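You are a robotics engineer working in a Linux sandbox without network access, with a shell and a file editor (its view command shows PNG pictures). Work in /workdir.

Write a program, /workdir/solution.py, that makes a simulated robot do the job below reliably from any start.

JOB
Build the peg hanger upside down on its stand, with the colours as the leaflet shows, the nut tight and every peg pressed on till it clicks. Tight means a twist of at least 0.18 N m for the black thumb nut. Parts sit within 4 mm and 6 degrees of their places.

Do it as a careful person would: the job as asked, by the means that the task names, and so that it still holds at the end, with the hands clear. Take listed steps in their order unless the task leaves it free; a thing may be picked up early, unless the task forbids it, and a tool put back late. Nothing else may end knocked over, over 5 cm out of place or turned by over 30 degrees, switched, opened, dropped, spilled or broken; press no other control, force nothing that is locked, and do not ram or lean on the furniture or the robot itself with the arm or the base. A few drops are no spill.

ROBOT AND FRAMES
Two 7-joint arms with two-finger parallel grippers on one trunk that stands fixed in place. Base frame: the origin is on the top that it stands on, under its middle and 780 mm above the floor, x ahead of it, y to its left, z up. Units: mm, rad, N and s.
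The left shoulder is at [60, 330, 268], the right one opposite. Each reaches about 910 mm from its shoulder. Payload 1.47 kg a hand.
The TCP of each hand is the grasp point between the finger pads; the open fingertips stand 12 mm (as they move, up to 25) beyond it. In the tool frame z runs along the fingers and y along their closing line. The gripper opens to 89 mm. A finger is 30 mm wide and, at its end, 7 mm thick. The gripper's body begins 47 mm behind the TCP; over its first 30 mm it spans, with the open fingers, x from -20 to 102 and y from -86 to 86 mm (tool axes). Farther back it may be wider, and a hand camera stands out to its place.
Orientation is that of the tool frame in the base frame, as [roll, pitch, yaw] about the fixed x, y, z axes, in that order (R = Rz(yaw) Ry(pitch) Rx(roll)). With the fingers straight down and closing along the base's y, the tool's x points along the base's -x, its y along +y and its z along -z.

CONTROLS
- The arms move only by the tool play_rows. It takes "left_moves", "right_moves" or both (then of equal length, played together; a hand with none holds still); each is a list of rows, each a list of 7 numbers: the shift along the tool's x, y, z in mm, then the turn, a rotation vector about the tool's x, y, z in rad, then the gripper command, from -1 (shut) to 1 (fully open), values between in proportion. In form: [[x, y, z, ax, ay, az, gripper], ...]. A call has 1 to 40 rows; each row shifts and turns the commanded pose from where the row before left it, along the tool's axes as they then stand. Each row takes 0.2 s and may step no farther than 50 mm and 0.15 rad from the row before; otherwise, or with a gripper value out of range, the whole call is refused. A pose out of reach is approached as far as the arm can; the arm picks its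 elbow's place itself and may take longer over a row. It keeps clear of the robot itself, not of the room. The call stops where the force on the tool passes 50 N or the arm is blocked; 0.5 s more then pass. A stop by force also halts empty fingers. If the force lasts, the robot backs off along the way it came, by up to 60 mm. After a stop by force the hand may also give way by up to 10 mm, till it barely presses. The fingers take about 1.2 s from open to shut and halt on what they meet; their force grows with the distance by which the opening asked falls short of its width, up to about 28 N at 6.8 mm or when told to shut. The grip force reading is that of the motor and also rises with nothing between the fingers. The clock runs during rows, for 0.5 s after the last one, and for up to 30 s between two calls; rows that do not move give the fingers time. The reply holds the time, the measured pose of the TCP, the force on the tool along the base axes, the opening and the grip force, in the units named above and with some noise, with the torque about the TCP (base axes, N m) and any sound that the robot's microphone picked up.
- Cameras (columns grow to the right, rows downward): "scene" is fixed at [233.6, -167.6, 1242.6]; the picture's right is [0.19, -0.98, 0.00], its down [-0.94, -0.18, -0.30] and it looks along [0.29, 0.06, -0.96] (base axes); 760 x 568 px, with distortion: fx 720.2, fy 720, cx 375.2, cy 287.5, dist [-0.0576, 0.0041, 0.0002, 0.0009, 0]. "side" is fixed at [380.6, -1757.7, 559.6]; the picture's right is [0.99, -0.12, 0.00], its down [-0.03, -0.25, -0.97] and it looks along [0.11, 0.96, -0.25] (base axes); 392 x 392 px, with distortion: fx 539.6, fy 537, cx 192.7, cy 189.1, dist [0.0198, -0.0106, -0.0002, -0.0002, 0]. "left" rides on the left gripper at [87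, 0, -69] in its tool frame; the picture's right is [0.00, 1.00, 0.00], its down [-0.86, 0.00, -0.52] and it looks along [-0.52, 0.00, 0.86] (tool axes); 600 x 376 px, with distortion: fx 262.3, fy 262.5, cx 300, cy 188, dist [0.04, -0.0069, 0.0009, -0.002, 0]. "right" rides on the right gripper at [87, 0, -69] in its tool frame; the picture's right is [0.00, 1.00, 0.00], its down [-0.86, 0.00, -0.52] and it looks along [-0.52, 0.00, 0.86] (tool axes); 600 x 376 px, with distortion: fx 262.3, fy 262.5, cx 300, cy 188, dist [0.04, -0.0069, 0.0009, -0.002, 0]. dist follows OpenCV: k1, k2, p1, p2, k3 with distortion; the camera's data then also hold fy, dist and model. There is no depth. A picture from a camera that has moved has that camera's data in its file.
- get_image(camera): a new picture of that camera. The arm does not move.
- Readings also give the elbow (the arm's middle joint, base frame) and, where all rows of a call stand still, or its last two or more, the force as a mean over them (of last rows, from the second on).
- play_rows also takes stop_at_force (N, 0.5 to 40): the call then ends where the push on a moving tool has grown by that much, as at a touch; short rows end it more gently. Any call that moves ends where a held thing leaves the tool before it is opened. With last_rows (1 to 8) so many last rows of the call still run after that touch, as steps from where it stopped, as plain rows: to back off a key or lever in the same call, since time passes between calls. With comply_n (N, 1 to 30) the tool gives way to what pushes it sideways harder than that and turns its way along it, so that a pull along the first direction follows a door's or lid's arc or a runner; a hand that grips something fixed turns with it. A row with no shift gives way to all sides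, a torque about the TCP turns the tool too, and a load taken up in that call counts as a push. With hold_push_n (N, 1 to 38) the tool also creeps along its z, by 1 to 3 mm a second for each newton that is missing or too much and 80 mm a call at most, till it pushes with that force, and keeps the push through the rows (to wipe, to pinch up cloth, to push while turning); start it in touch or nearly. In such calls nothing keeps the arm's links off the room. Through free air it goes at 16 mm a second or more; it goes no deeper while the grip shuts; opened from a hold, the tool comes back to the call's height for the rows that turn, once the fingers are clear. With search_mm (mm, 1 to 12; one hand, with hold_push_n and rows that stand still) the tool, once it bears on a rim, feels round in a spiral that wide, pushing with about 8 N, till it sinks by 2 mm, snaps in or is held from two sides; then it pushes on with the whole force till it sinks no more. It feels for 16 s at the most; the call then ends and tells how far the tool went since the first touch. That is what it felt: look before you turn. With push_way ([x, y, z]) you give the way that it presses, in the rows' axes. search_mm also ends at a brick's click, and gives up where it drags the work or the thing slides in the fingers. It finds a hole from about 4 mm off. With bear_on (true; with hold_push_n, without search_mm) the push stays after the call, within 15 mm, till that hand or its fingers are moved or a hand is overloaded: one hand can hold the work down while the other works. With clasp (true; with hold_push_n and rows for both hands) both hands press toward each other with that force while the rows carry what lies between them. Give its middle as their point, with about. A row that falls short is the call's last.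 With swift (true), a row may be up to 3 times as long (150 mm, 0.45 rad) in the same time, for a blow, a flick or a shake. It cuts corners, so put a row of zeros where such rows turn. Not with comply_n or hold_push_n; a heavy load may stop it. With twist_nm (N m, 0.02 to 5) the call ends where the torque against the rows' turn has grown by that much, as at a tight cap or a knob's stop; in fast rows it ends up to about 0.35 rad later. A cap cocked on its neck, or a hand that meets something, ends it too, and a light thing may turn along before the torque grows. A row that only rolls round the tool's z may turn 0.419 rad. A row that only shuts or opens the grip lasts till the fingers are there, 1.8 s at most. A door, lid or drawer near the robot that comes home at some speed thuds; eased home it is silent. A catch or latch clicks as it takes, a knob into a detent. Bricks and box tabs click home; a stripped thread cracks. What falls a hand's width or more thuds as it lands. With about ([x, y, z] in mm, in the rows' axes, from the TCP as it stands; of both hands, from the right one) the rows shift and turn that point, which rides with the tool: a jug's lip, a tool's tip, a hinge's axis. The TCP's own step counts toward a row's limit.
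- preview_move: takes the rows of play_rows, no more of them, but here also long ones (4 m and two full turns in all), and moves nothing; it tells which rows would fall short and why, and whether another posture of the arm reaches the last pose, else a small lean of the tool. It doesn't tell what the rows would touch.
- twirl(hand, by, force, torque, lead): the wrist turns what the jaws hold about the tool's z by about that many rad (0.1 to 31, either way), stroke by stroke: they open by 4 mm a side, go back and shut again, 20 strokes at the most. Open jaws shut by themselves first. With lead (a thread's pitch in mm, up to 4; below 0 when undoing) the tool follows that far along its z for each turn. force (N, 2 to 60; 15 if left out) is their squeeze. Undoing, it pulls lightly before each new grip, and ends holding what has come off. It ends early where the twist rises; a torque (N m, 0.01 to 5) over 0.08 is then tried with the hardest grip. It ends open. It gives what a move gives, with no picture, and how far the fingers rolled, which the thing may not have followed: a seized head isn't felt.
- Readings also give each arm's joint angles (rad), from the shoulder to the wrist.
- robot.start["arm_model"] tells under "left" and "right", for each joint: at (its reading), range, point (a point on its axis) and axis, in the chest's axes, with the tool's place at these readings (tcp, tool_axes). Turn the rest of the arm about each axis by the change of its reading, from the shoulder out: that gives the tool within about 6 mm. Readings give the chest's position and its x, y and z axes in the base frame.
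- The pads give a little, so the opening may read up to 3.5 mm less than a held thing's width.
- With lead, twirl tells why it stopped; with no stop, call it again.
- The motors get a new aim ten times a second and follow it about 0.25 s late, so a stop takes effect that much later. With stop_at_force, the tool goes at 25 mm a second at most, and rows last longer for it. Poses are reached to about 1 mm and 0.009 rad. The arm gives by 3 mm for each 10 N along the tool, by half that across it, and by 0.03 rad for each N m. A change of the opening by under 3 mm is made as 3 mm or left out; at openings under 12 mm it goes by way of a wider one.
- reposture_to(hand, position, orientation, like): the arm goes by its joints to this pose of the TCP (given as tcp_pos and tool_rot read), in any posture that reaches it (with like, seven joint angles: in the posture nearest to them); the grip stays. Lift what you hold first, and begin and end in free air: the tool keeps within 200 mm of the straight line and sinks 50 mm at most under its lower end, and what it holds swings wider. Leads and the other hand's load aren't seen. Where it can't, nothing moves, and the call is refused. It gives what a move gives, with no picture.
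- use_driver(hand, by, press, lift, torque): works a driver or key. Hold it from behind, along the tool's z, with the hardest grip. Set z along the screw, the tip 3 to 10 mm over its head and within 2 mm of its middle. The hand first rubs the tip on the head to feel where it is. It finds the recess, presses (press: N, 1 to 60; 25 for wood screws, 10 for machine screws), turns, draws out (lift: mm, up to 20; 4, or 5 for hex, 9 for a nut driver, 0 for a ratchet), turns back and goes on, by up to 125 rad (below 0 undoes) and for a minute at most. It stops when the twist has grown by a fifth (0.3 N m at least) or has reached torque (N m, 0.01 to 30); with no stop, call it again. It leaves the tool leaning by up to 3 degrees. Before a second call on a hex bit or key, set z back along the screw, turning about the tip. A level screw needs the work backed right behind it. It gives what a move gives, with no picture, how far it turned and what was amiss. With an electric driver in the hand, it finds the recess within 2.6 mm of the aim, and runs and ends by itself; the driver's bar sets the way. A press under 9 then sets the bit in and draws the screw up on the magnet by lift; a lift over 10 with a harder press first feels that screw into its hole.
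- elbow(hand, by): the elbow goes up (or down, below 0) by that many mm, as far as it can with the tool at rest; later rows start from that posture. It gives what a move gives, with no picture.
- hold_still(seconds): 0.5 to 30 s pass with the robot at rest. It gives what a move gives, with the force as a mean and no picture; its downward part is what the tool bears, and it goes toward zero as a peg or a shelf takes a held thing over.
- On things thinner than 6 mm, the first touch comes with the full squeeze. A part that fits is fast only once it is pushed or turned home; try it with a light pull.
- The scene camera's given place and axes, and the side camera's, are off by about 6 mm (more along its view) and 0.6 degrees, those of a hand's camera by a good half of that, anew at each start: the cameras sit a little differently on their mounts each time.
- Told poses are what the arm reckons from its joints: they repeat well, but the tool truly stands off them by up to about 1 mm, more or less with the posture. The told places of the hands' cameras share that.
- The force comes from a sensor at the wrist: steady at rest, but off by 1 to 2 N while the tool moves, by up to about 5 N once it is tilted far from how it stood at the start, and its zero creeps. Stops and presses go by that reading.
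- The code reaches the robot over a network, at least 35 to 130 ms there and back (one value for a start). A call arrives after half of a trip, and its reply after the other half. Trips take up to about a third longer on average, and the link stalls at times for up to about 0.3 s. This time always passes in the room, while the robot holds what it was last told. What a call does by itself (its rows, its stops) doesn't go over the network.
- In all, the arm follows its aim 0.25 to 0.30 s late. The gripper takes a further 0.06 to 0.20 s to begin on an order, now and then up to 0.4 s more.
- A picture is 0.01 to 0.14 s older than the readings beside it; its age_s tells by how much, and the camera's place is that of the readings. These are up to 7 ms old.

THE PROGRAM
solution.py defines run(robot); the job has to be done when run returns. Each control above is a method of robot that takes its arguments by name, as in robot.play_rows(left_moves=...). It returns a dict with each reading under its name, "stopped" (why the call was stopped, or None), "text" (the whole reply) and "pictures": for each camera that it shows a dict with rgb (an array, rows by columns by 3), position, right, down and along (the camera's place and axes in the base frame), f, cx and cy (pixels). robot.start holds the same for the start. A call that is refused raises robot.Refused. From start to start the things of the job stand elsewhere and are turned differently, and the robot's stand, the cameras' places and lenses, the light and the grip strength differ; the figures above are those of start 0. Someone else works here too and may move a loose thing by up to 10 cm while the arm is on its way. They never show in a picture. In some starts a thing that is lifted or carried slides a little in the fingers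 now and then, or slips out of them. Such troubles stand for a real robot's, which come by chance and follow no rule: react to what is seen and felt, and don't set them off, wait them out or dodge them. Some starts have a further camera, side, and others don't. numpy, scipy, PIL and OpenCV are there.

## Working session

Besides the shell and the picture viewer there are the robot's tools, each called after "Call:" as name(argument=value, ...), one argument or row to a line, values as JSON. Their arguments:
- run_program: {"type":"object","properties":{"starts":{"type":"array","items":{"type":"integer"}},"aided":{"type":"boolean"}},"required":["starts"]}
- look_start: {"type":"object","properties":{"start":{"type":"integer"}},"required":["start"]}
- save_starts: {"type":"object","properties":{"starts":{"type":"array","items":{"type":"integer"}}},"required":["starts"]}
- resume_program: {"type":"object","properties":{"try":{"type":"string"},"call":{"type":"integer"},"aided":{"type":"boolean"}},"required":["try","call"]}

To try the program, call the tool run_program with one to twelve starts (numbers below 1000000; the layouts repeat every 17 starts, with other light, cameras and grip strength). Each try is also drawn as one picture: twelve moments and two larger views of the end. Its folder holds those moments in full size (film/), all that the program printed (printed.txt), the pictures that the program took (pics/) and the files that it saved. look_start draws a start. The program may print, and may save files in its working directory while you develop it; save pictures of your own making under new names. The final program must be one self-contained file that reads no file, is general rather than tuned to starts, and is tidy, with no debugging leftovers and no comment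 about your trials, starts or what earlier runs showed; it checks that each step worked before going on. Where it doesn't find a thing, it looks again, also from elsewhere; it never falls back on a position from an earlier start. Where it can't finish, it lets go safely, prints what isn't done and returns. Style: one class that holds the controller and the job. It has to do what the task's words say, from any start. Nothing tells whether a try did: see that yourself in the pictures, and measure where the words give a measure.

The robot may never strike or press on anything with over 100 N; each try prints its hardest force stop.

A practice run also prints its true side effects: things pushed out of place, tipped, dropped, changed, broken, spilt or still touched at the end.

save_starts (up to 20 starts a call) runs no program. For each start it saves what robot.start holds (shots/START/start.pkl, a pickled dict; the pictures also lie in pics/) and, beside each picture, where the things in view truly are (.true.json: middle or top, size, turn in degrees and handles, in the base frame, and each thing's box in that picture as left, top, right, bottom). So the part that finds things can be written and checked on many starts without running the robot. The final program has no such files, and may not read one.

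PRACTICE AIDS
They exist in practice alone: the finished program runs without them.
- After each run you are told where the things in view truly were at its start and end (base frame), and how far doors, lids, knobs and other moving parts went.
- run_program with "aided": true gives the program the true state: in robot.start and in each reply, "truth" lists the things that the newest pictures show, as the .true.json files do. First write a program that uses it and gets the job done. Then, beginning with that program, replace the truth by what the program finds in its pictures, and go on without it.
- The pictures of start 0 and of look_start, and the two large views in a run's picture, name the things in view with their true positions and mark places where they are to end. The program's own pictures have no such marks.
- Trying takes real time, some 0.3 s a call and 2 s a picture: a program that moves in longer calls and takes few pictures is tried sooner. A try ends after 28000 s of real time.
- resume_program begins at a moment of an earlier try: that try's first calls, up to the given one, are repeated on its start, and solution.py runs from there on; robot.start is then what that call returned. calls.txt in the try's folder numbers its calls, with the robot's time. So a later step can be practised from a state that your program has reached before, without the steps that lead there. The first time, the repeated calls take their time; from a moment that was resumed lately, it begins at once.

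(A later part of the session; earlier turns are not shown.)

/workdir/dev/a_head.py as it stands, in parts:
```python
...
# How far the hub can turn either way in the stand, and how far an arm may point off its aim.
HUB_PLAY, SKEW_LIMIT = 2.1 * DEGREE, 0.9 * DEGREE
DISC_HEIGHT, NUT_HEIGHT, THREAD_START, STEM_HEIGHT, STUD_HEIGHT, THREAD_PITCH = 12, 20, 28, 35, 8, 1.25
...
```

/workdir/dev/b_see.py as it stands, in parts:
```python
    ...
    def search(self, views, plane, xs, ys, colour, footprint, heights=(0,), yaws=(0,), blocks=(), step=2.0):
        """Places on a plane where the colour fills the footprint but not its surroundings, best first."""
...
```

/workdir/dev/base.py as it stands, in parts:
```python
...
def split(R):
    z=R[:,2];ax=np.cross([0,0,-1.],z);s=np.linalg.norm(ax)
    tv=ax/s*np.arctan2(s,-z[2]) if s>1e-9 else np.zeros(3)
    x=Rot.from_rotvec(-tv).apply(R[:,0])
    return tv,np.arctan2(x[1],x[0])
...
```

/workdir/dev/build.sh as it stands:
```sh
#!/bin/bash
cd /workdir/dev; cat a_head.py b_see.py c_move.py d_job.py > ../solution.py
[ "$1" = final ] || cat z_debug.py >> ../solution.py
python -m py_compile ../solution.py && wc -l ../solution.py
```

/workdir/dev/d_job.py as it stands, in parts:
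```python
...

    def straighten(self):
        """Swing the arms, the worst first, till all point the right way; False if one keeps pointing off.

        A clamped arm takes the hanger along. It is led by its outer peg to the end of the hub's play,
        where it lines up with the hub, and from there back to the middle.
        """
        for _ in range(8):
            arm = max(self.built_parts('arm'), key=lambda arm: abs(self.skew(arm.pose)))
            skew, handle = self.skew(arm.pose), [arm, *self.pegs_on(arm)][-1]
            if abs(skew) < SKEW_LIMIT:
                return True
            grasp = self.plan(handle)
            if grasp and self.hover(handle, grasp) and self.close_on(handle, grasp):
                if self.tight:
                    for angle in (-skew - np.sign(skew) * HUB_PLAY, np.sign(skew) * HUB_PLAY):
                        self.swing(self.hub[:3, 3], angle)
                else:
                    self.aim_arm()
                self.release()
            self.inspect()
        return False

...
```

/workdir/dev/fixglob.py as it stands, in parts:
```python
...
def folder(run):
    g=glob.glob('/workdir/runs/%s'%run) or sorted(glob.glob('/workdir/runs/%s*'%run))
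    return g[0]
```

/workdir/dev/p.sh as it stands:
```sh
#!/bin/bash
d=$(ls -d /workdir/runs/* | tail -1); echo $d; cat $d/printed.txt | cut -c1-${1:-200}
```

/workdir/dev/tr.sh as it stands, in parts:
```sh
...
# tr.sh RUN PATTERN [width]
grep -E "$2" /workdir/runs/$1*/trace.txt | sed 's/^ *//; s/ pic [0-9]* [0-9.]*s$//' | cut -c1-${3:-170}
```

Call:
resume_program(
  try="019_start8",
  call=188,
  aided=true,
)

```text
start 8: the program ran to its end; ended at 606 s after 128 calls; force stops 0; side effects: none; picture: runs/022_start8/film.png
truly, at the start (base frame, mm): grey hanger arm middle [242.0, -230.0, 19.0], turned -146.0 degrees; grey hanger arm middle [331.0, -377.0, 19.0], turned 123.0 degrees; grey hanger arm middle [411.0, -144.0, 19.0], turned -26.0 degrees; grey hanger arm middle [362.0, -255.0, 19.0], turned 45.0 degrees; green clamp disc middle [433.0, -328.0, 13.0], turned -90.0 degrees; black thumb nut middle [490.0, -210.0, 16.0], turned -79.0 degrees; yellow swivel peg middle [689.0, 32.0, 39.0], turned 45.0 degrees; yellow swivel peg middle [732.0, 74.0, 39.0], turned 45.0 degrees; yellow swivel peg middle [774.0, 117.0, 39.0], turned 45.0 degrees; yellow swivel peg middle [640.0, 82.0, 39.0], turned 45.0 degrees; blue swivel peg middle [682.0, 124.0, 39.0], turned 45.0 degrees; blue swivel peg middle [725.0, 166.0, 39.0], turned 44.0 degrees; blue swivel peg middle [590.0, 132.0, 39.0], turned 45.0 degrees; blue swivel peg middle [633.0, 174.0, 39.0], turned 45.0 degrees; red swivel peg middle [676.0, 216.0, 39.0], turned 45.0 degrees; spray nozzle middle [404.0, 641.0, 199.0], turned to 90.0 degrees (shut 0.0, open 90.0)
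truly, at the end (base frame, mm): grey hanger arm middle [570.0, -39.0, 99.0], turned -1.0 degrees; grey hanger arm middle [410.0, -37.0, 99.0], turned 179.0 degrees; grey hanger arm middle [490.0, 42.0, 99.0], turned 90.0 degrees; grey hanger arm middle [488.0, -118.0, 99.0], turned -92.0 degrees; green clamp disc middle [490.0, -38.0, 105.0], turned -166.0 degrees; black thumb nut middle [490.0, -38.0, 115.0], turned -43.0 degrees; yellow swivel peg middle [689.0, 32.0, 39.0], turned 45.0 degrees; yellow swivel peg middle [732.0, 74.0, 39.0], turned 45.0 degrees; yellow swivel peg middle [774.0, 117.0, 39.0], turned 45.0 degrees; yellow swivel peg middle [640.0, 82.0, 39.0], turned 45.0 degrees; blue swivel peg middle [682.0, 124.0, 39.0], turned 45.0 degrees; blue swivel peg middle [725.0, 166.0, 39.0], turned 44.0 degrees; blue swivel peg middle [590.0, 132.0, 39.0], turned 45.0 degrees; blue swivel peg middle [633.0, 174.0, 39.0], turned 45.0 degrees; red swivel peg middle [676.0, 216.0, 39.0], turned 45.0 degrees; green hanger hub middle [490.0, -38.0, 73.0], turned 45.0 degrees
truly, parts that move: spray nozzle turns from 0 (shut) to 90 (open) degrees: 90 at the start, 90 to 90 on the way, 90 at the end
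calls 309 pics 50 time 605.8 cpu 4
```

```bash
cd /workdir/dev; grep -E "skews|sits|twist|^ *(grip|step)|= plan" ../runs/022_start8/trace.txt | sed 's/^ *//; s/ pic [0-9]* [0-9.]*s$//; s/TRUE \[(0, /[/; s/), ([0-9],//g; s/(4[0-9].0, \[/&/' | cut -c1-175
```

```text
= sits armP(492.8 40.5 88.9 y87.8 t0.0)s1.01 -> True fit(P(492.8 40.5 88.9 y87.8 t0.1) 0.86 n178)TRUE [493.0, 41.0, 99.0] y88.0 t0 d[0.2 0.5 0.1]
= sits armP(409.7 -35.8 88.9 y177.0 t0.0)s1.00 -> True fit(P(409.6 -35.8 88.7 y177.0 t0.0) 0.79 n101)TRUE [410.0, -35.0, 99.0] y177.0 t0 d[0.3 0.8 0.1]
= sits armP(487.1 -118.6 88.9 y-93.0 t0.0)s1.05 -> True fit(P(487.1 -118.6 88.9 y-93.0 t0.2) 0.98 n221)TRUE [487.0, -118.0, 99.0] y-93.0 t0 d[-0.1  0.6  0.1]
= sits armP(569.3 -41.9 88.8 y-2.9 t0.0)s1.05 -> True fit(P(569.3 -41.9 88.6 y-2.8 t0.2) 0.96 n274)TRUE [570.0, -41.0, 99.0] y-3.0 t0 d[0.7 0.9 0.2]
= sits discP(490.1 -38.7 100.9 y-31.0 t0.0)s1.03 -> True fit(P(490.1 -38.7 100.8 y-31.0 t0.2) 0.61 n48)TRUE [490.0, -38.0, 105.0] y-166.0 t0 d[-0.1  0.7  0.1]
= sits nutP(490.2 -38.5 116.8 y89.0 t0.0)s0.99 -> True fit(P(490.0 -38.5 116.3 y89.0 t0.1) 0.98 n80)TRUE [490.0, -38.0, 123.0] y-35.0 t0 d[-0.2  0.5 -0.3]
skews [ 0.1 -0.6 -0.6 -0.5] hub [-0.9 -0.2] [-2 -3 -3 -3)] [-1.0]
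#208 twirl t518 [490.1, -37.7, 138.5] F [-0.6, 0.8, -0.2] w 40.0 j7 1.78 fingers rolled: 11.467 | strokes: 6 | stopped: the twist at the wrist rose to the torque asked for
= bears_twist -> True [-0.15, -0.1, 0.06]
= sits armP(492.8 41.0 88.9 y88.0 t0.0)s1.01 -> True fit(P(492.9 40.9 89.1 y88.0 t0.1) 0.82 n172)TRUE [493.0, 42.0, 99.0] y88.0 t0 d[0.2 1.  0.1]
= sits armP(409.7 -35.1 88.9 y177.3 t0.0)s1.00 -> True fit(P(409.6 -35.1 88.8 y177.3 t0.0) 0.78 n100)TRUE [410.0, -34.0, 99.0] y177.0 t0 d[0.3 1.1 0.1]
= sits armP(486.1 -118.5 88.9 y-93.0 t0.0)s1.05 -> True fit(P(486.1 -118.4 89.0 y-93.0 t0.1) 0.97 n218)TRUE [486.0, -118.0, 99.0] y-93.0 t0 d[-0.1  0.5  0.1]
= sits armP(569.4 -42.3 88.8 y-2.8 t0.0)s1.05 -> True fit(P(569.4 -42.3 88.7 y-2.8 t0.2) 0.96 n272)TRUE [570.0, -42.0, 99.0] y-3.0 t0 d[0.6 0.3 0.2]
= sits discP(489.6 -38.8 100.9 y-31.2 t0.0)s1.03 -> True fit(P(489.6 -38.8 100.8 y-31.2 t0.1) 0.70 n73)TRUE [490.0, -38.0, 105.0] y-167.0 t0 d[0.4 0.8 0.1]
= sits nutP(489.9 -38.4 108.9 y43.6 t0.0)s0.99 -> True fit(P(489.8 -38.4 108.5 y43.6 t0.0) 0.97 n38)TRUE [490.0, -38.0, 115.0] y-45.0 t0 d[ 0.1  0.4 -0.4]
skews [-1.8 -2.5 -2.7 -2.6] hub [-1.1  0.2] [-2 -3 -3 -3)] [-2.0]
= plan armP(486.1 -118.5 88.9 y-93.0 t0.0)s1.05 -> grasp(c0 o28 T(-15.0 -0.0 27.2 y-180.0 p-0 r-0)) 
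grip [-2 -3 -3 -3)] [(43.0, [490.0, -38.0, 73.0])] skew -2.65 [1.  0.  0.3] [0.01, -0.08, -0.05]
step [-2 -2 -3 -3)] [(43.0, [490.0, -38.0, 73.0])] skew -2.36 [0.3 0.2 0.2] [-0.01, -0.08, -0.11]
step [-2 -2 -2 -2)] [(44.0, [490.0, -38.0, 73.0])] skew -1.91 [-0.1  0.1  0. ] [-0.01, -0.1, -0.09]
step [-1 -2 -2 -2)] [(44.0, [490.0, -38.0, 73.0])] skew -1.56 [-0.3  0.6 -0.1] [0.02, -0.06, -0.06]
step [-1 -1 -1 -1)] [(44.0, [490.0, -38.0, 73.0])] skew -0.87 [-0.1  0.2 -0.4] [-0.01, -0.07, -0.06]
step [0 -1 -1 -1)] [(45.0, [490.0, -38.0, 73.0])] skew -0.42 [-0.2  0.8 -0.3] [-0.02, -0.03, -0.04]
step [0 0 0 -1)] [(45.0, [490.0, -38.0, 73.0])] skew 0.04 [ 0.   0.4 -0.1] [-0.03, -0.04, -0.07]
step [1 1 1 0)] [(46.0, [490.0, -38.0, 73.0])] skew 0.90 [-0.6 -0.1 -0.1] [-0.02, -0.07, -0.04]
step [1 1 1 1)] [(46.0, [490.0, -38.0, 73.0])] skew 1.25 [-0.3  0.2 -0.3] [-0.06, -0.1, -0.08]
step [2 1 1 1)] [(47.0, [490.0, -38.0, 73.0])] skew 1.65 [-2.1 -1.9  0.6] [-0.04, -0.06, -0.09]
step [2 1 2 1)] [(47.0, [490.0, -38.0, 73.0])] skew 2.05 [-2.6 -2.2  0.5] [-0.02, -0.07, -0.07]
step [2 1 2 1)] [(47.0, [490.0, -38.0, 73.0])] skew 2.68 [-3.1 -1.4  0.7] [0.01, -0.03, -0.04]
step [2 1 3 1)] [(47.0, [490.0, -38.0, 73.0])] skew 3.25 [-3.5 -1.4  0.9] [0.03, -0.03, -0.03]
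step [2 1 4 1)] [(47.0, [490.0, -38.0, 73.0])] skew 3.82 [-3.5 -1.2  0.7] [-0.01, -0.01, -0.02]
step [2 1 4 1)] [(47.0, [490.0, -38.0, 73.0])] skew 4.51 [-3.9 -1.9  1.1] [-0.06, -0.06, -0.01]
step [1 1 4 1)] [(46.0, [491.0, -37.0, 73.0])] skew 4.05 [-1.2  0.6 -0.2] [-0.03, -0.12, 0.0]
step [1 0 3 0)] [(46.0, [490.0, -38.0, 73.0])] skew 3.48 [-0.7  1.  -0.3] [-0.03, -0.09, -0.03]
step [1 0 3 0)] [(45.0, [491.0, -38.0, 73.0])] skew 3.08 [-1.2  1.  -0.2] [-0.1, -0.03, 0.02]
step [0 -1 2 -1)] [(45.0, [491.0, -38.0, 73.0])] skew 2.39 [-1.   0.8 -0.3] [-0.06, -0.07, 0.01]
step [-1 -1 2 -1)] [(44.0, [491.0, -38.0, 73.0])] skew 1.93 [-0.9  0.5 -0.2] [-0.04, -0.05, 0.02]
step [-1 -1 1 -2)] [(44.0, [491.0, -38.0, 73.0])] skew 1.53 [-1.   0.3 -0.1] [-0.02, -0.04, 0.02]
step [-1 -2 1 -2)] [(43.0, [490.0, -38.0, 73.0])] skew 0.84 [-1.2  0.8  0.2] [-0.09, -0.04, 0.01]
step [-2 -2 0 -2)] [(43.0, [490.0, -38.0, 73.0])] skew 0.56 [-1.4  0.8  0.3] [-0.05, 0.0, 0.04]
step [-2 -3 0 -3)] [(43.0, [490.0, -38.0, 73.0])] skew 0.04 [ 1.2  2.2 -0.2] [-0.05, -0.02, 0.08]
step [-2 -3 0 -3)] [(43.0, [490.0, -38.0, 73.0])] skew -0.24 [ 1.4  2.4 -0.1] [-0.06, -0.03, 0.05]
step [-2 -3 -1 -3)] [(43.0, [490.0, -38.0, 73.0])] skew -0.82 [ 1.6  2.5 -0.5] [-0.08, 0.01, 0.08]
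step [-2 -3 -1 -3)] [(43.0, [490.0, -38.0, 73.0])] skew -1.22 [ 1.4  2.6 -0.6] [-0.1, 0.01, 0.04]
step [-2 -3 -2 -3)] [(43.0, [490.0, -38.0, 73.0])] skew -1.85 [ 2.3  1.7 -0.5] [-0.08, 0.01, 0.03]
step [-2 -3 -3 -3)] [(43.0, [490.0, -38.0, 73.0])] skew -2.42 [ 2.3  1.7 -0.4] [-0.07, 0.03, 0.02]
step [-2 -3 -3 -3)] [(43.0, [490.0, -38.0, 73.0])] skew -3.22 [2.6 1.5 0. ] [-0.01, 0.01, 0.0]
step [-2 -3 -4 -3)] [(43.0, [490.0, -38.0, 73.0])] skew -3.74 [2.7 1.8 0. ] [-0.07, 0.02, 0.02]
step [-2 -3 -4 -3)] [(43.0, [490.0, -38.0, 73.0])] skew -3.91 [ 3.2  2.  -0.1] [-0.06, 0.01, -0.07]
step [-2 -3 -5 -3)] [(43.0, [490.0, -38.0, 73.0])] skew -4.43 [ 2.3  1.4 -0.5] [0.07, -0.07, 0.01]
step [-2 -3 -5 -3)] [(43.0, [490.0, -38.0, 73.0])] skew -4.37 [ 2.1  2.8 -0.1] [-0.01, -0.07, -0.16]
step [-2 -2 -4 -3)] [(43.0, [490.0, -38.0, 73.0])] skew -3.97 [ 1.2  1.6 -0.1] [-0.06, 0.0, -0.14]
step [-2 -2 -4 -2)] [(44.0, [490.0, -38.0, 73.0])] skew -3.34 [ 1.2  0.9 -0.1] [-0.05, 0.0, -0.12]
step [-1 -2 -3 -2)] [(44.0, [490.0, -38.0, 73.0])] skew -2.94 [ 1.5  0.7 -0.1] [-0.03, 0.03, -0.12]
step [-1 -1 -3 -2)] [(44.0, [490.0, -37.0, 73.0])] skew -2.31 [ 1.3  0.3 -0.1] [-0.01, -0.01, -0.14]
step [-1 -1 -2 -1)] [(45.0, [490.0, -38.0, 73.0])] skew -1.96 [ 0.   1.6 -0.1] [0.04, -0.04, -0.1]
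= sits armP(490.0 41.1 88.9 y89.8 t0.0)s1.01 -> True fit(P(490.1 41.0 89.2 y89.8 t0.1) 0.79 n165)TRUE [490.0, 42.0, 99.0] y90.0 t0 d[-0.   0.9  0.1]
= sits armP(409.0 -37.5 88.9 y179.1 t0.0)s1.00 -> True fit(P(408.9 -37.5 88.6 y179.1 t0.1) 0.77 n98)TRUE [410.0, -37.0, 99.0] y179.0 t0 d[1.  0.5 0.1]
= sits armP(487.5 -118.8 88.9 y-92.1 t0.0)s1.05 -> True fit(P(487.5 -118.8 88.8 y-92.1 t0.0) 0.98 n222)TRUE [488.0, -118.0, 99.0] y-92.0 t0 d[0.5 0.8 0.1]
= sits armP(569.2 -39.8 88.8 y-1.0 t0.0)s1.05 -> True fit(P(569.2 -39.8 88.7 y-1.0 t0.2) 0.97 n275)TRUE [570.0, -39.0, 99.0] y-1.0 t0 d[0.8 0.8 0.2]
= sits discP(489.2 -38.8 100.9 y-29.7 t0.0)s1.03 -> True fit(P(489.2 -38.8 100.7 y-29.7 t0.1) 0.70 n74)TRUE [490.0, -38.0, 105.0] y-166.0 t0 d[0.8 0.8 0.1]
= sits nutP(489.6 -38.5 108.9 y45.1 t0.0)s0.99 -> True fit(P(489.5 -38.5 108.5 y45.1 t0.1) 0.97 n37)TRUE [490.0, -38.0, 115.0] y-43.0 t0 d[ 0.4  0.5 -0.4]
skews [ 0.  -0.6 -1.8 -0.8] hub [-1.5  1.1] [0 -1 -2 -1)] [0.0]
```

```bash
cd /workdir/dev; sed -i 's/HUB_PLAY, SKEW_LIMIT = 2.1 \* DEGREE/HUB_PLAY, SKEW_LIMIT = 2 * DEGREE/' a_head.py
cat > sm.py <<'E'
"""sm.py RUN...: a compact account of each try"""
import sys,glob,re,os
for run in sys.argv[1:]:
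  for d in glob.glob('/workdir/runs/%s'%run) or sorted(glob.glob('/workdir/runs/%s*'%run)):
    o=[];print('==',d.split('/')[-1],open(d+'/printed.txt').read().strip().replace('\n',' / ')[-400:]);st=False;sk=''
    for l in open(d+'/trace.txt'):
        l=l.strip()
        m=re.match(r'> (mount|tighten|put_aside|hunt|straighten|press_from_above)\S* ?(\w*).*call (\d+)',l)
        if m:
            if m[1] in('mount','tighten','straighten'): o.append('| %s@%s:'%(m[2] if m[1]=='mount' else m[1][:8],m[3]))
            else: o.append(m[1].upper()+'@'+m[3])
            if m[1]=='straighten': st=True;o.append(sk)
        elif l.startswith('< straighten'): st=False;o.append(l.split()[3][0]+tr)
        elif l.startswith('skews'):
            sk=re.sub(r'\s+',' ',re.search(r'\[.*?\]',l)[0]);tr=' true'+' '.join(re.findall(r', (-?\d+)\)',l))+' h'+l.split()[-1]
            if st: o.append(sk)
        elif l.startswith('= plan'):
            m=re.search(r'grasp\(c(\d+) o(\d+) .* p(\S+) r',l)
            if not m or int(m[1])>25: o.append('g(c%s,p%s)'%(m[1],m[3]) if m else 'NOGRASP')
        elif l.startswith('< pick -> False'): o.append('PICKFAIL')
        elif l.startswith('= lower'): o.append('L%.0f'%float(l.split('-> ')[1].split()[0]))
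        elif l.startswith('= feel_in'): o.append('f%.0f'%float(l.split('-> ')[1].split()[0]))
        elif l.startswith('= sits') and '-> False' in l:
            w='NOTSIT:'+re.match(r'= sits ([a-z]+)',l)[1]; o.append(w)
        elif l.startswith('= travel') and 'False' in l: o.append('TRAVELFAIL')
        elif re.match('= measure_(hub|built)',l) and '-> False' in l: o.append('no'+l.split()[1][8:])
        elif l.startswith('= measure_grip'):
            m=re.search(r'None (\S+) n(\d+) (\S+) n(\d+) slid (\[.*?\]).* d(\[.*?\])',l)
            if m:
                dd=[float(x) for x in m[6][1:-1].split()]; took=float(m[3])>float(m[1])+.15 and int(m[4])>int(m[2])+12
                if took or max(map(abs,dd))>2.5: o.append('%s(%s/%s d%s)'%('SLID' if took else 'off',m[1],m[3],dd))
        elif 'heard' in l:
            m=re.search(r'F \[\S+ \S+ (\S+)\]',l); o.append(l.split('heard: ')[1].split(' | ')[0]+'%.0f'%float(m[1]))
        elif l.startswith('< press -> False'): o.append('NOCLICK')
        elif l.startswith('= bears_twist'): o.append('twist'+l.split()[3])
        if l.startswith('#') and 'stopped' in l and 'touch' not in l and 'torque' not in l and 'sank' not in l and 'snap' not in l: o.append('STOP[%s %s]'%(l.split()[0],l.split('stopped')[-1].split('):')[-1][:45]))
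    print(' '.join(o))
E
./build.sh
```

```text
1393 ../solution.py
```

Call:
run_program(
  starts=[3,4,6,9,0,2,5,10],
  aided=true,
)

```text
start 3: the program ran to its end; ended at 1131 s after 544 calls; force stops 0; side effects: none; picture: runs/023_start3/film.png
truly, at the start (base frame, mm): grey hanger arm middle [256.0, -149.0, 19.0], turned 45.0 degrees; grey hanger arm middle [290.0, -196.0, 19.0], turned -149.0 degrees; grey hanger arm middle [414.0, -355.0, 19.0], turned -141.0 degrees; grey hanger arm middle [468.0, -114.0, 19.0], turned 149.0 degrees; green clamp disc middle [237.0, -328.0, 10.0], turned -96.0 degrees; black thumb nut middle [292.0, -272.0, 16.0], turned 140.0 degrees; yellow swivel peg middle [689.0, 32.0, 39.0], turned 45.0 degrees; yellow swivel peg middle [732.0, 74.0, 39.0], turned 45.0 degrees; yellow swivel peg middle [774.0, 117.0, 39.0], turned 45.0 degrees; yellow swivel peg middle [640.0, 82.0, 39.0], turned 45.0 degrees; blue swivel peg middle [682.0, 124.0, 39.0], turned 45.0 degrees; blue swivel peg middle [725.0, 166.0, 39.0], turned 43.0 degrees; blue swivel peg middle [590.0, 132.0, 39.0], turned 45.0 degrees; blue swivel peg middle [633.0, 174.0, 39.0], turned 45.0 degrees; red swivel peg middle [676.0, 216.0, 39.0], turned 45.0 degrees; leaflet middle [334.0, 101.0, 138.0], turned 47.0 degrees
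truly, at the end (base frame, mm): grey hanger arm middle [441.0, -146.0, 113.0], turned -7.0 degrees; grey hanger arm middle [380.0, -211.0, 48.0], turned -81.0 degrees; grey hanger arm middle [357.0, -67.0, 116.0], turned 99.0 degrees; grey hanger arm middle [297.0, -136.0, 48.0], turned 179.0 degrees; green clamp disc middle [367.0, -142.0, 86.0], turned 78.0 degrees; black thumb nut middle [362.0, -146.0, 95.0], turned -86.0 degrees; yellow swivel peg middle [559.0, -97.0, 15.0], turned 153.0 degrees; yellow swivel peg middle [289.0, -151.0, 76.0], turned 0.0 degrees; yellow swivel peg middle [490.0, -121.0, 39.0], turned 84.0 degrees; yellow swivel peg middle [345.0, -86.0, 140.0], turned 99.0 degrees; blue swivel peg middle [677.0, 119.0, 39.0], turned 45.0 degrees; blue swivel peg middle [720.0, 161.0, 39.0], turned 43.0 degrees; blue swivel peg middle [585.0, 127.0, 39.0], turned 45.0 degrees; blue swivel peg middle [628.0, 169.0, 39.0], turned 45.0 degrees; red swivel peg middle [347.0, -163.0, 126.0], turned 50.0 degrees; green hanger hub middle [379.0, -127.0, 60.0], turned 49.0 degrees
truly, parts that move: spray nozzle turns from 0 (shut) to 90 (open) degrees: 90 at the start, 90 to 90 on the way, 90 at the end
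The yellow part slipped out of the fingers.
The yellow part slipped out of the fingers.
Not done, because the yellow part could not be picked up. Not mounted: 2 x yellow, 4 x blue. The nut is tight.
calls 502 pics 120 time 1130.8 cpu 100

start 4: the program ran to its end; ended at 1232 s after 607 calls; force stops 0; side effects: none; picture: runs/023_start4/film.png
truly, at the start (base frame, mm): grey hanger arm middle [256.0, -149.0, 19.0], turned 45.0 degrees; grey hanger arm middle [315.0, -254.0, 19.0], turned -7.0 degrees; grey hanger arm middle [553.0, -187.0, 19.0], turned -160.0 degrees; grey hanger arm middle [447.0, -113.0, 19.0], turned -70.0 degrees; green clamp disc middle [367.0, -359.0, 13.0], turned -60.0 degrees; black thumb nut middle [481.0, -251.0, 16.0], turned 151.0 degrees; yellow swivel peg middle [689.0, 32.0, 39.0], turned 45.0 degrees; yellow swivel peg middle [732.0, 74.0, 39.0], turned 44.0 degrees; yellow swivel peg middle [774.0, 117.0, 39.0], turned 45.0 degrees; yellow swivel peg middle [640.0, 82.0, 39.0], turned 45.0 degrees; blue swivel peg middle [682.0, 124.0, 39.0], turned 45.0 degrees; blue swivel peg middle [725.0, 166.0, 39.0], turned 44.0 degrees; blue swivel peg middle [590.0, 132.0, 39.0], turned 45.0 degrees; blue swivel peg middle [633.0, 174.0, 39.0], turned 45.0 degrees; red swivel peg middle [676.0, 216.0, 39.0], turned 45.0 degrees; leaflet middle [334.0, 101.0, 138.0], turned 48.0 degrees
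truly, at the end (base frame, mm): grey hanger arm middle [570.0, -39.0, 99.0], turned -1.0 degrees; grey hanger arm middle [489.0, -118.0, 99.0], turned -91.0 degrees; grey hanger arm middle [489.0, 42.0, 99.0], turned 90.0 degrees; grey hanger arm middle [410.0, -37.0, 99.0], turned 180.0 degrees; green clamp disc middle [489.0, -39.0, 105.0], turned 18.0 degrees; black thumb nut middle [489.0, -38.0, 115.0], turned -177.0 degrees; yellow swivel peg middle [415.0, -37.0, 131.0], turned 0.0 degrees; yellow swivel peg middle [489.0, -113.0, 131.0], turned 89.0 degrees; yellow swivel peg middle [565.0, -39.0, 131.0], turned 1.0 degrees; yellow swivel peg middle [489.0, 37.0, 131.0], turned 91.0 degrees; blue swivel peg middle [357.0, -37.0, 131.0], turned -1.0 degrees; blue swivel peg middle [623.0, -40.0, 131.0], turned 2.0 degrees; blue swivel peg middle [489.0, 95.0, 131.0], turned 90.0 degrees; blue swivel peg middle [488.0, -171.0, 131.0], turned -91.0 degrees; red swivel peg middle [489.0, -38.0, 154.0], turned 46.0 degrees; spray nozzle middle [404.0, 641.0, 199.0], turned to 90.0 degrees (shut 0.0, open 90.0)
truly, parts that move: spray nozzle turns from 0 (shut) to 90 (open) degrees: 90 at the start, 90 to 90 on the way, 90 at the end
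The peg hanger is built.
calls 570 pics 106 time 1231.9 cpu 43

start 6: the program ran to its end; ended at 1416 s after 724 calls; force stops 0; side effects: none; picture: runs/023_start6/film.png
truly, at the start (base frame, mm): grey hanger arm middle [256.0, -293.0, 19.0], turned 36.0 degrees; grey hanger arm middle [376.0, -312.0, 19.0], turned 42.0 degrees; grey hanger arm middle [501.0, -236.0, 19.0], turned 168.0 degrees; grey hanger arm middle [396.0, -211.0, 19.0], turned -137.0 degrees; green clamp disc middle [390.0, -394.0, 13.0], turned -33.0 degrees; black thumb nut middle [416.0, -53.0, 16.0], turned 170.0 degrees; yellow swivel peg middle [689.0, 32.0, 39.0], turned 45.0 degrees; yellow swivel peg middle [732.0, 74.0, 39.0], turned 44.0 degrees; yellow swivel peg middle [774.0, 116.0, 39.0], turned 45.0 degrees; yellow swivel peg middle [640.0, 82.0, 39.0], turned 45.0 degrees; blue swivel peg middle [682.0, 124.0, 39.0], turned 45.0 degrees; blue swivel peg middle [725.0, 166.0, 39.0], turned 44.0 degrees; blue swivel peg middle [590.0, 132.0, 39.0], turned 45.0 degrees; blue swivel peg middle [633.0, 174.0, 39.0], turned 45.0 degrees; red swivel peg middle [676.0, 216.0, 39.0], turned 45.0 degrees; leaflet middle [335.0, 97.0, 138.0], turned 45.0 degrees
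truly, at the end (base frame, mm): grey hanger arm middle [570.0, -38.0, 99.0], turned 0.0 degrees; grey hanger arm middle [489.0, -117.0, 99.0], turned -91.0 degrees; grey hanger arm middle [491.0, 43.0, 99.0], turned 89.0 degrees; grey hanger arm middle [411.0, -36.0, 99.0], turned 179.0 degrees; green clamp disc middle [490.0, -37.0, 105.0], turned -38.0 degrees; black thumb nut middle [490.0, -37.0, 115.0], turned -155.0 degrees; yellow swivel peg middle [416.0, -36.0, 131.0], turned 0.0 degrees; yellow swivel peg middle [489.0, -112.0, 131.0], turned 89.0 degrees; yellow swivel peg middle [565.0, -38.0, 131.0], turned -1.0 degrees; yellow swivel peg middle [491.0, 38.0, 131.0], turned 89.0 degrees; blue swivel peg middle [488.0, -170.0, 131.0], turned -91.0 degrees; blue swivel peg middle [623.0, -37.0, 131.0], turned 0.0 degrees; blue swivel peg middle [492.0, 96.0, 131.0], turned 90.0 degrees; blue swivel peg middle [358.0, -36.0, 131.0], turned 0.0 degrees; red swivel peg middle [490.0, -37.0, 154.0], turned 46.0 degrees; spray head middle [418.0, 593.0, 111.0], turned -73.0 degrees
The peg hanger is built.
calls 679 pics 122 time 1416.0 cpu 53

start 9: the program ran to its end; ended at 1157 s after 609 calls; force stops 0; side effects: none; picture: runs/023_start9/film.png
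truly, at the start (base frame, mm): grey hanger arm middle [410.0, -307.0, 19.0], turned 88.0 degrees; grey hanger arm middle [403.0, -131.0, 19.0], turned -63.0 degrees; grey hanger arm middle [247.0, -303.0, 19.0], turned -62.0 degrees; grey hanger arm middle [546.0, -200.0, 19.0], turned -156.0 degrees; green clamp disc middle [327.0, -204.0, 13.0], turned -30.0 degrees; black thumb nut middle [265.0, -245.0, 16.0], turned -135.0 degrees; yellow swivel peg middle [689.0, 32.0, 39.0], turned 45.0 degrees; yellow swivel peg middle [732.0, 74.0, 39.0], turned 44.0 degrees; yellow swivel peg middle [774.0, 117.0, 39.0], turned 45.0 degrees; yellow swivel peg middle [640.0, 82.0, 39.0], turned 45.0 degrees; blue swivel peg middle [682.0, 124.0, 39.0], turned 45.0 degrees; blue swivel peg middle [725.0, 166.0, 39.0], turned 44.0 degrees; blue swivel peg middle [590.0, 132.0, 39.0], turned 45.0 degrees; blue swivel peg middle [633.0, 174.0, 39.0], turned 45.0 degrees; red swivel peg middle [676.0, 216.0, 39.0], turned 45.0 degrees; leaflet middle [334.0, 101.0, 138.0], turned 48.0 degrees
truly, at the end (base frame, mm): grey hanger arm middle [490.0, 42.0, 99.0], turned 90.0 degrees; grey hanger arm middle [490.0, -117.0, 99.0], turned -90.0 degrees; grey hanger arm middle [570.0, -39.0, 99.0], turned 0.0 degrees; grey hanger arm middle [410.0, -37.0, 99.0], turned 180.0 degrees; green clamp disc middle [489.0, -38.0, 105.0], turned 113.0 degrees; black thumb nut middle [490.0, -38.0, 115.0], turned 1.0 degrees; yellow swivel peg middle [415.0, -38.0, 131.0], turned 0.0 degrees; yellow swivel peg middle [490.0, -112.0, 131.0], turned 89.0 degrees; yellow swivel peg middle [565.0, -39.0, 131.0], turned 0.0 degrees; yellow swivel peg middle [490.0, 37.0, 131.0], turned 90.0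 degrees; blue swivel peg middle [357.0, -37.0, 131.0], turned 0.0 degrees; blue swivel peg middle [623.0, -39.0, 131.0], turned -1.0 degrees; blue swivel peg middle [490.0, 95.0, 131.0], turned 90.0 degrees; blue swivel peg middle [490.0, -170.0, 131.0], turned -90.0 degrees; red swivel peg middle [490.0, -38.0, 154.0], turned 46.0 degrees; green hanger hub middle [490.0, -38.0, 73.0], turned 45.0 degrees
truly, parts that move: heat dial turns from 0 (shut) to 270 (open) degrees: 0 at the start, 0 to 0 on the way, 0 at the end
The peg hanger is built.
calls 562 pics 107 time 1157.3 cpu 44

start 0: the program ran to its end; ended at 1369 s after 681 calls; force stops 0; side effects: none; picture: runs/023_start0/film.png
truly, at the start (base frame, mm): grey hanger arm middle [337.0, -100.0, 19.0], turned 40.0 degrees; grey hanger arm middle [316.0, -219.0, 19.0], turned 25.0 degrees; grey hanger arm middle [331.0, -277.0, 19.0], turned 45.0 degrees; grey hanger arm middle [519.0, -176.0, 19.0], turned 55.0 degrees; green clamp disc middle [450.0, -135.0, 13.0], turned -34.0 degrees; black thumb nut middle [319.0, -397.0, 13.0], turned -112.0 degrees; yellow swivel peg middle [689.0, 32.0, 39.0], turned 45.0 degrees; yellow swivel peg middle [732.0, 74.0, 39.0], turned 44.0 degrees; yellow swivel peg middle [774.0, 117.0, 39.0], turned 44.0 degrees; yellow swivel peg middle [640.0, 82.0, 39.0], turned 45.0 degrees; blue swivel peg middle [682.0, 124.0, 39.0], turned 45.0 degrees; blue swivel peg middle [725.0, 166.0, 39.0], turned 44.0 degrees; blue swivel peg middle [590.0, 132.0, 39.0], turned 45.0 degrees; blue swivel peg middle [633.0, 174.0, 39.0], turned 45.0 degrees; red swivel peg middle [676.0, 216.0, 39.0], turned 45.0 degrees; spray nozzle middle [404.0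, 641.0, 199.0], turned to 90.0 degrees (shut 0.0, open 90.0)
truly, at the end (base frame, mm): grey hanger arm middle [570.0, -38.0, 99.0], turned 0.0 degrees; grey hanger arm middle [490.0, -117.0, 99.0], turned -90.0 degrees; grey hanger arm middle [409.0, -37.0, 99.0], turned 179.0 degrees; grey hanger arm middle [489.0, 43.0, 99.0], turned 90.0 degrees; green clamp disc middle [489.0, -38.0, 105.0], turned 13.0 degrees; black thumb nut middle [489.0, -38.0, 115.0], turned -116.0 degrees; yellow swivel peg middle [414.0, -37.0, 131.0], turned -1.0 degrees; yellow swivel peg middle [490.0, -112.0, 131.0], turned 90.0 degrees; yellow swivel peg middle [564.0, -38.0, 131.0], turned -1.0 degrees; yellow swivel peg middle [489.0, 38.0, 131.0], turned 90.0 degrees; blue swivel peg middle [356.0, -36.0, 131.0], turned 0.0 degrees; blue swivel peg middle [622.0, -37.0, 131.0], turned 0.0 degrees; blue swivel peg middle [489.0, 96.0, 131.0], turned 91.0 degrees; blue swivel peg middle [490.0, -170.0, 131.0], turned -90.0 degrees; red swivel peg middle [489.0, -38.0, 154.0], turned 46.0 degrees; spray nozzle middle [404.0, 641.0, 199.0], turned to 90.0 degrees (shut 0.0, open 90.0)
truly, parts that move: spray nozzle turns from 0 (shut) to 90 (open) degrees: 90 at the start, 90 to 90 on the way, 90 at the end
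The peg hanger is built.
calls 623 pics 113 time 1368.5 cpu 55

start 2: the program ran to its end; ended at 1103 s after 538 calls; force stops 0; side effects: none; picture: runs/023_start2/film.png
truly, at the start (base frame, mm): grey hanger arm middle [256.0, -149.0, 19.0], turned 45.0 degrees; grey hanger arm middle [311.0, -148.0, 19.0], turned 45.0 degrees; grey hanger arm middle [351.0, -248.0, 19.0], turned -179.0 degrees; grey hanger arm middle [490.0, -224.0, 19.0], turned 147.0 degrees; green clamp disc middle [302.0, -343.0, 13.0], turned -135.0 degrees; black thumb nut middle [385.0, -393.0, 16.0], turned 149.0 degrees; yellow swivel peg middle [689.0, 32.0, 39.0], turned 45.0 degrees; yellow swivel peg middle [732.0, 74.0, 39.0], turned 45.0 degrees; yellow swivel peg middle [774.0, 116.0, 39.0], turned 45.0 degrees; yellow swivel peg middle [640.0, 82.0, 39.0], turned 45.0 degrees; blue swivel peg middle [682.0, 124.0, 39.0], turned 45.0 degrees; blue swivel peg middle [725.0, 166.0, 39.0], turned 44.0 degrees; blue swivel peg middle [590.0, 132.0, 39.0], turned 45.0 degrees; blue swivel peg middle [633.0, 174.0, 39.0], turned 45.0 degrees; red swivel peg middle [676.0, 216.0, 39.0], turned 45.0 degrees; leaflet middle [334.0, 100.0, 138.0], turned 48.0 degrees
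truly, at the end (base frame, mm): grey hanger arm middle [567.0, -39.0, 99.0], turned -1.0 degrees; grey hanger arm middle [488.0, -118.0, 99.0], turned -90.0 degrees; grey hanger arm middle [489.0, 42.0, 99.0], turned 89.0 degrees; grey hanger arm middle [408.0, -37.0, 99.0], turned 180.0 degrees; green clamp disc middle [488.0, -38.0, 105.0], turned 63.0 degrees; black thumb nut middle [488.0, -38.0, 115.0], turned -179.0 degrees; yellow swivel peg middle [413.0, -37.0, 131.0], turned -2.0 degrees; yellow swivel peg middle [488.0, -113.0, 131.0], turned 89.0 degrees; yellow swivel peg middle [562.0, -39.0, 131.0], turned -1.0 degrees; yellow swivel peg middle [489.0, 37.0, 131.0], turned 90.0 degrees; blue swivel peg middle [355.0, -37.0, 131.0], turned 0.0 degrees; blue swivel peg middle [620.0, -40.0, 131.0], turned -2.0 degrees; blue swivel peg middle [489.0, 95.0, 131.0], turned 90.0 degrees; blue swivel peg middle [488.0, -171.0, 131.0], turned -91.0 degrees; red swivel peg middle [488.0, -38.0, 154.0], turned 42.0 degrees; spray head middle [418.0, 593.0, 111.0], turned -73.0 degrees
The peg hanger is built.
calls 506 pics 97 time 1103.3 cpu 37

start 5: the program ran to its end; ended at 1112 s after 549 calls; force stops 0; side effects: none; picture: runs/023_start5/film.png
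truly, at the start (base frame, mm): grey hanger arm middle [256.0, -149.0, 19.0], turned 45.0 degrees; grey hanger arm middle [555.0, -156.0, 19.0], turned 19.0 degrees; grey hanger arm middle [262.0, -240.0, 19.0], turned -127.0 degrees; grey hanger arm middle [379.0, -215.0, 19.0], turned -158.0 degrees; green clamp disc middle [380.0, -392.0, 13.0], turned -82.0 degrees; black thumb nut middle [344.0, -115.0, 16.0], turned 28.0 degrees; yellow swivel peg middle [689.0, 32.0, 39.0], turned 45.0 degrees; yellow swivel peg middle [732.0, 74.0, 39.0], turned 44.0 degrees; yellow swivel peg middle [774.0, 117.0, 39.0], turned 45.0 degrees; yellow swivel peg middle [640.0, 82.0, 39.0], turned 45.0 degrees; blue swivel peg middle [682.0, 124.0, 39.0], turned 45.0 degrees; blue swivel peg middle [725.0, 166.0, 39.0], turned 44.0 degrees; blue swivel peg middle [590.0, 132.0, 39.0], turned 45.0 degrees; blue swivel peg middle [633.0, 174.0, 39.0], turned 45.0 degrees; red swivel peg middle [676.0, 216.0, 39.0], turned 45.0 degrees; spray nozzle middle [404.0, 641.0, 199.0], turned to 90.0 degrees (shut 0.0, open 90.0)
truly, at the end (base frame, mm): grey hanger arm middle [571.0, -37.0, 99.0], turned 0.0 degrees; grey hanger arm middle [490.0, -118.0, 99.0], turned -90.0 degrees; grey hanger arm middle [411.0, -37.0, 99.0], turned 180.0 degrees; grey hanger arm middle [490.0, 42.0, 99.0], turned 90.0 degrees; green clamp disc middle [490.0, -37.0, 105.0], turned 56.0 degrees; black thumb nut middle [491.0, -37.0, 115.0], turned 70.0 degrees; yellow swivel peg middle [416.0, -37.0, 131.0], turned 0.0 degrees; yellow swivel peg middle [490.0, -113.0, 131.0], turned 89.0 degrees; yellow swivel peg middle [566.0, -37.0, 131.0], turned 0.0 degrees; yellow swivel peg middle [490.0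, 37.0, 131.0], turned 90.0 degrees; blue swivel peg middle [490.0, -171.0, 131.0], turned -91.0 degrees; blue swivel peg middle [624.0, -37.0, 131.0], turned 0.0 degrees; blue swivel peg middle [490.0, 95.0, 131.0], turned 91.0 degrees; blue swivel peg middle [358.0, -37.0, 131.0], turned 0.0 degrees; red swivel peg middle [491.0, -37.0, 154.0], turned 46.0 degrees; spray nozzle middle [404.0, 641.0, 199.0], turned to 90.0 degrees (shut 0.0, open 90.0)
truly, parts that move: spray nozzle turns from 0 (shut) to 90 (open) degrees: 90 at the start, 90 to 90 on the way, 90 at the end
The peg hanger is built.
calls 516 pics 99 time 1111.6 cpu 38

start 10: the program ran to its end; ended at 1191 s after 582 calls; force stops 0; side effects: none; picture: runs/023_start10/film.png
truly, at the start (base frame, mm): grey hanger arm middle [256.0, -149.0, 19.0], turned 45.0 degrees; grey hanger arm middle [351.0, -120.0, 19.0], turned 30.0 degrees; grey hanger arm middle [325.0, -390.0, 19.0], turned -96.0 degrees; grey hanger arm middle [404.0, -240.0, 19.0], turned -18.0 degrees; green clamp disc middle [550.0, -118.0, 13.0], turned 122.0 degrees; black thumb nut middle [274.0, -223.0, 16.0], turned 170.0 degrees; yellow swivel peg middle [689.0, 32.0, 39.0], turned 45.0 degrees; yellow swivel peg middle [732.0, 74.0, 39.0], turned 44.0 degrees; yellow swivel peg middle [774.0, 117.0, 39.0], turned 45.0 degrees; yellow swivel peg middle [640.0, 82.0, 39.0], turned 45.0 degrees; blue swivel peg middle [682.0, 124.0, 39.0], turned 45.0 degrees; blue swivel peg middle [725.0, 166.0, 39.0], turned 44.0 degrees; blue swivel peg middle [590.0, 132.0, 39.0], turned 45.0 degrees; blue swivel peg middle [633.0, 174.0, 39.0], turned 45.0 degrees; red swivel peg middle [676.0,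 216.0, 39.0], turned 45.0 degrees; spray nozzle middle [404.0, 641.0, 199.0], turned to 90.0 degrees (shut 0.0, open 90.0)
truly, at the end (base frame, mm): grey hanger arm middle [570.0, -38.0, 99.0], turned -1.0 degrees; grey hanger arm middle [490.0, -117.0, 99.0], turned -90.0 degrees; grey hanger arm middle [491.0, 44.0, 99.0], turned 90.0 degrees; grey hanger arm middle [411.0, -37.0, 99.0], turned 180.0 degrees; green clamp disc middle [490.0, -37.0, 105.0], turned -70.0 degrees; black thumb nut middle [490.0, -37.0, 115.0], turned -48.0 degrees; yellow swivel peg middle [416.0, -37.0, 131.0], turned 0.0 degrees; yellow swivel peg middle [490.0, -112.0, 131.0], turned 89.0 degrees; yellow swivel peg middle [565.0, -38.0, 131.0], turned -1.0 degrees; yellow swivel peg middle [491.0, 38.0, 131.0], turned 91.0 degrees; blue swivel peg middle [490.0, -170.0, 131.0], turned -90.0 degrees; blue swivel peg middle [623.0, -39.0, 131.0], turned 1.0 degrees; blue swivel peg middle [491.0, 96.0, 131.0], turned 90.0 degrees; blue swivel peg middle [358.0, -37.0, 131.0], turned 0.0 degrees; red swivel peg middle [490.0, -37.0, 154.0], turned 46.0 degrees; spray nozzle middle [404.0, 641.0, 199.0], turned to 90.0 degrees (shut 0.0, open 90.0)
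truly, parts that move: spray nozzle turns from 0 (shut) to 90 (open) degrees: 90 at the start, 90 to 90 on the way, 90 at the end
The peg hanger is built.
calls 547 pics 103 time 1190.5 cpu 43
```

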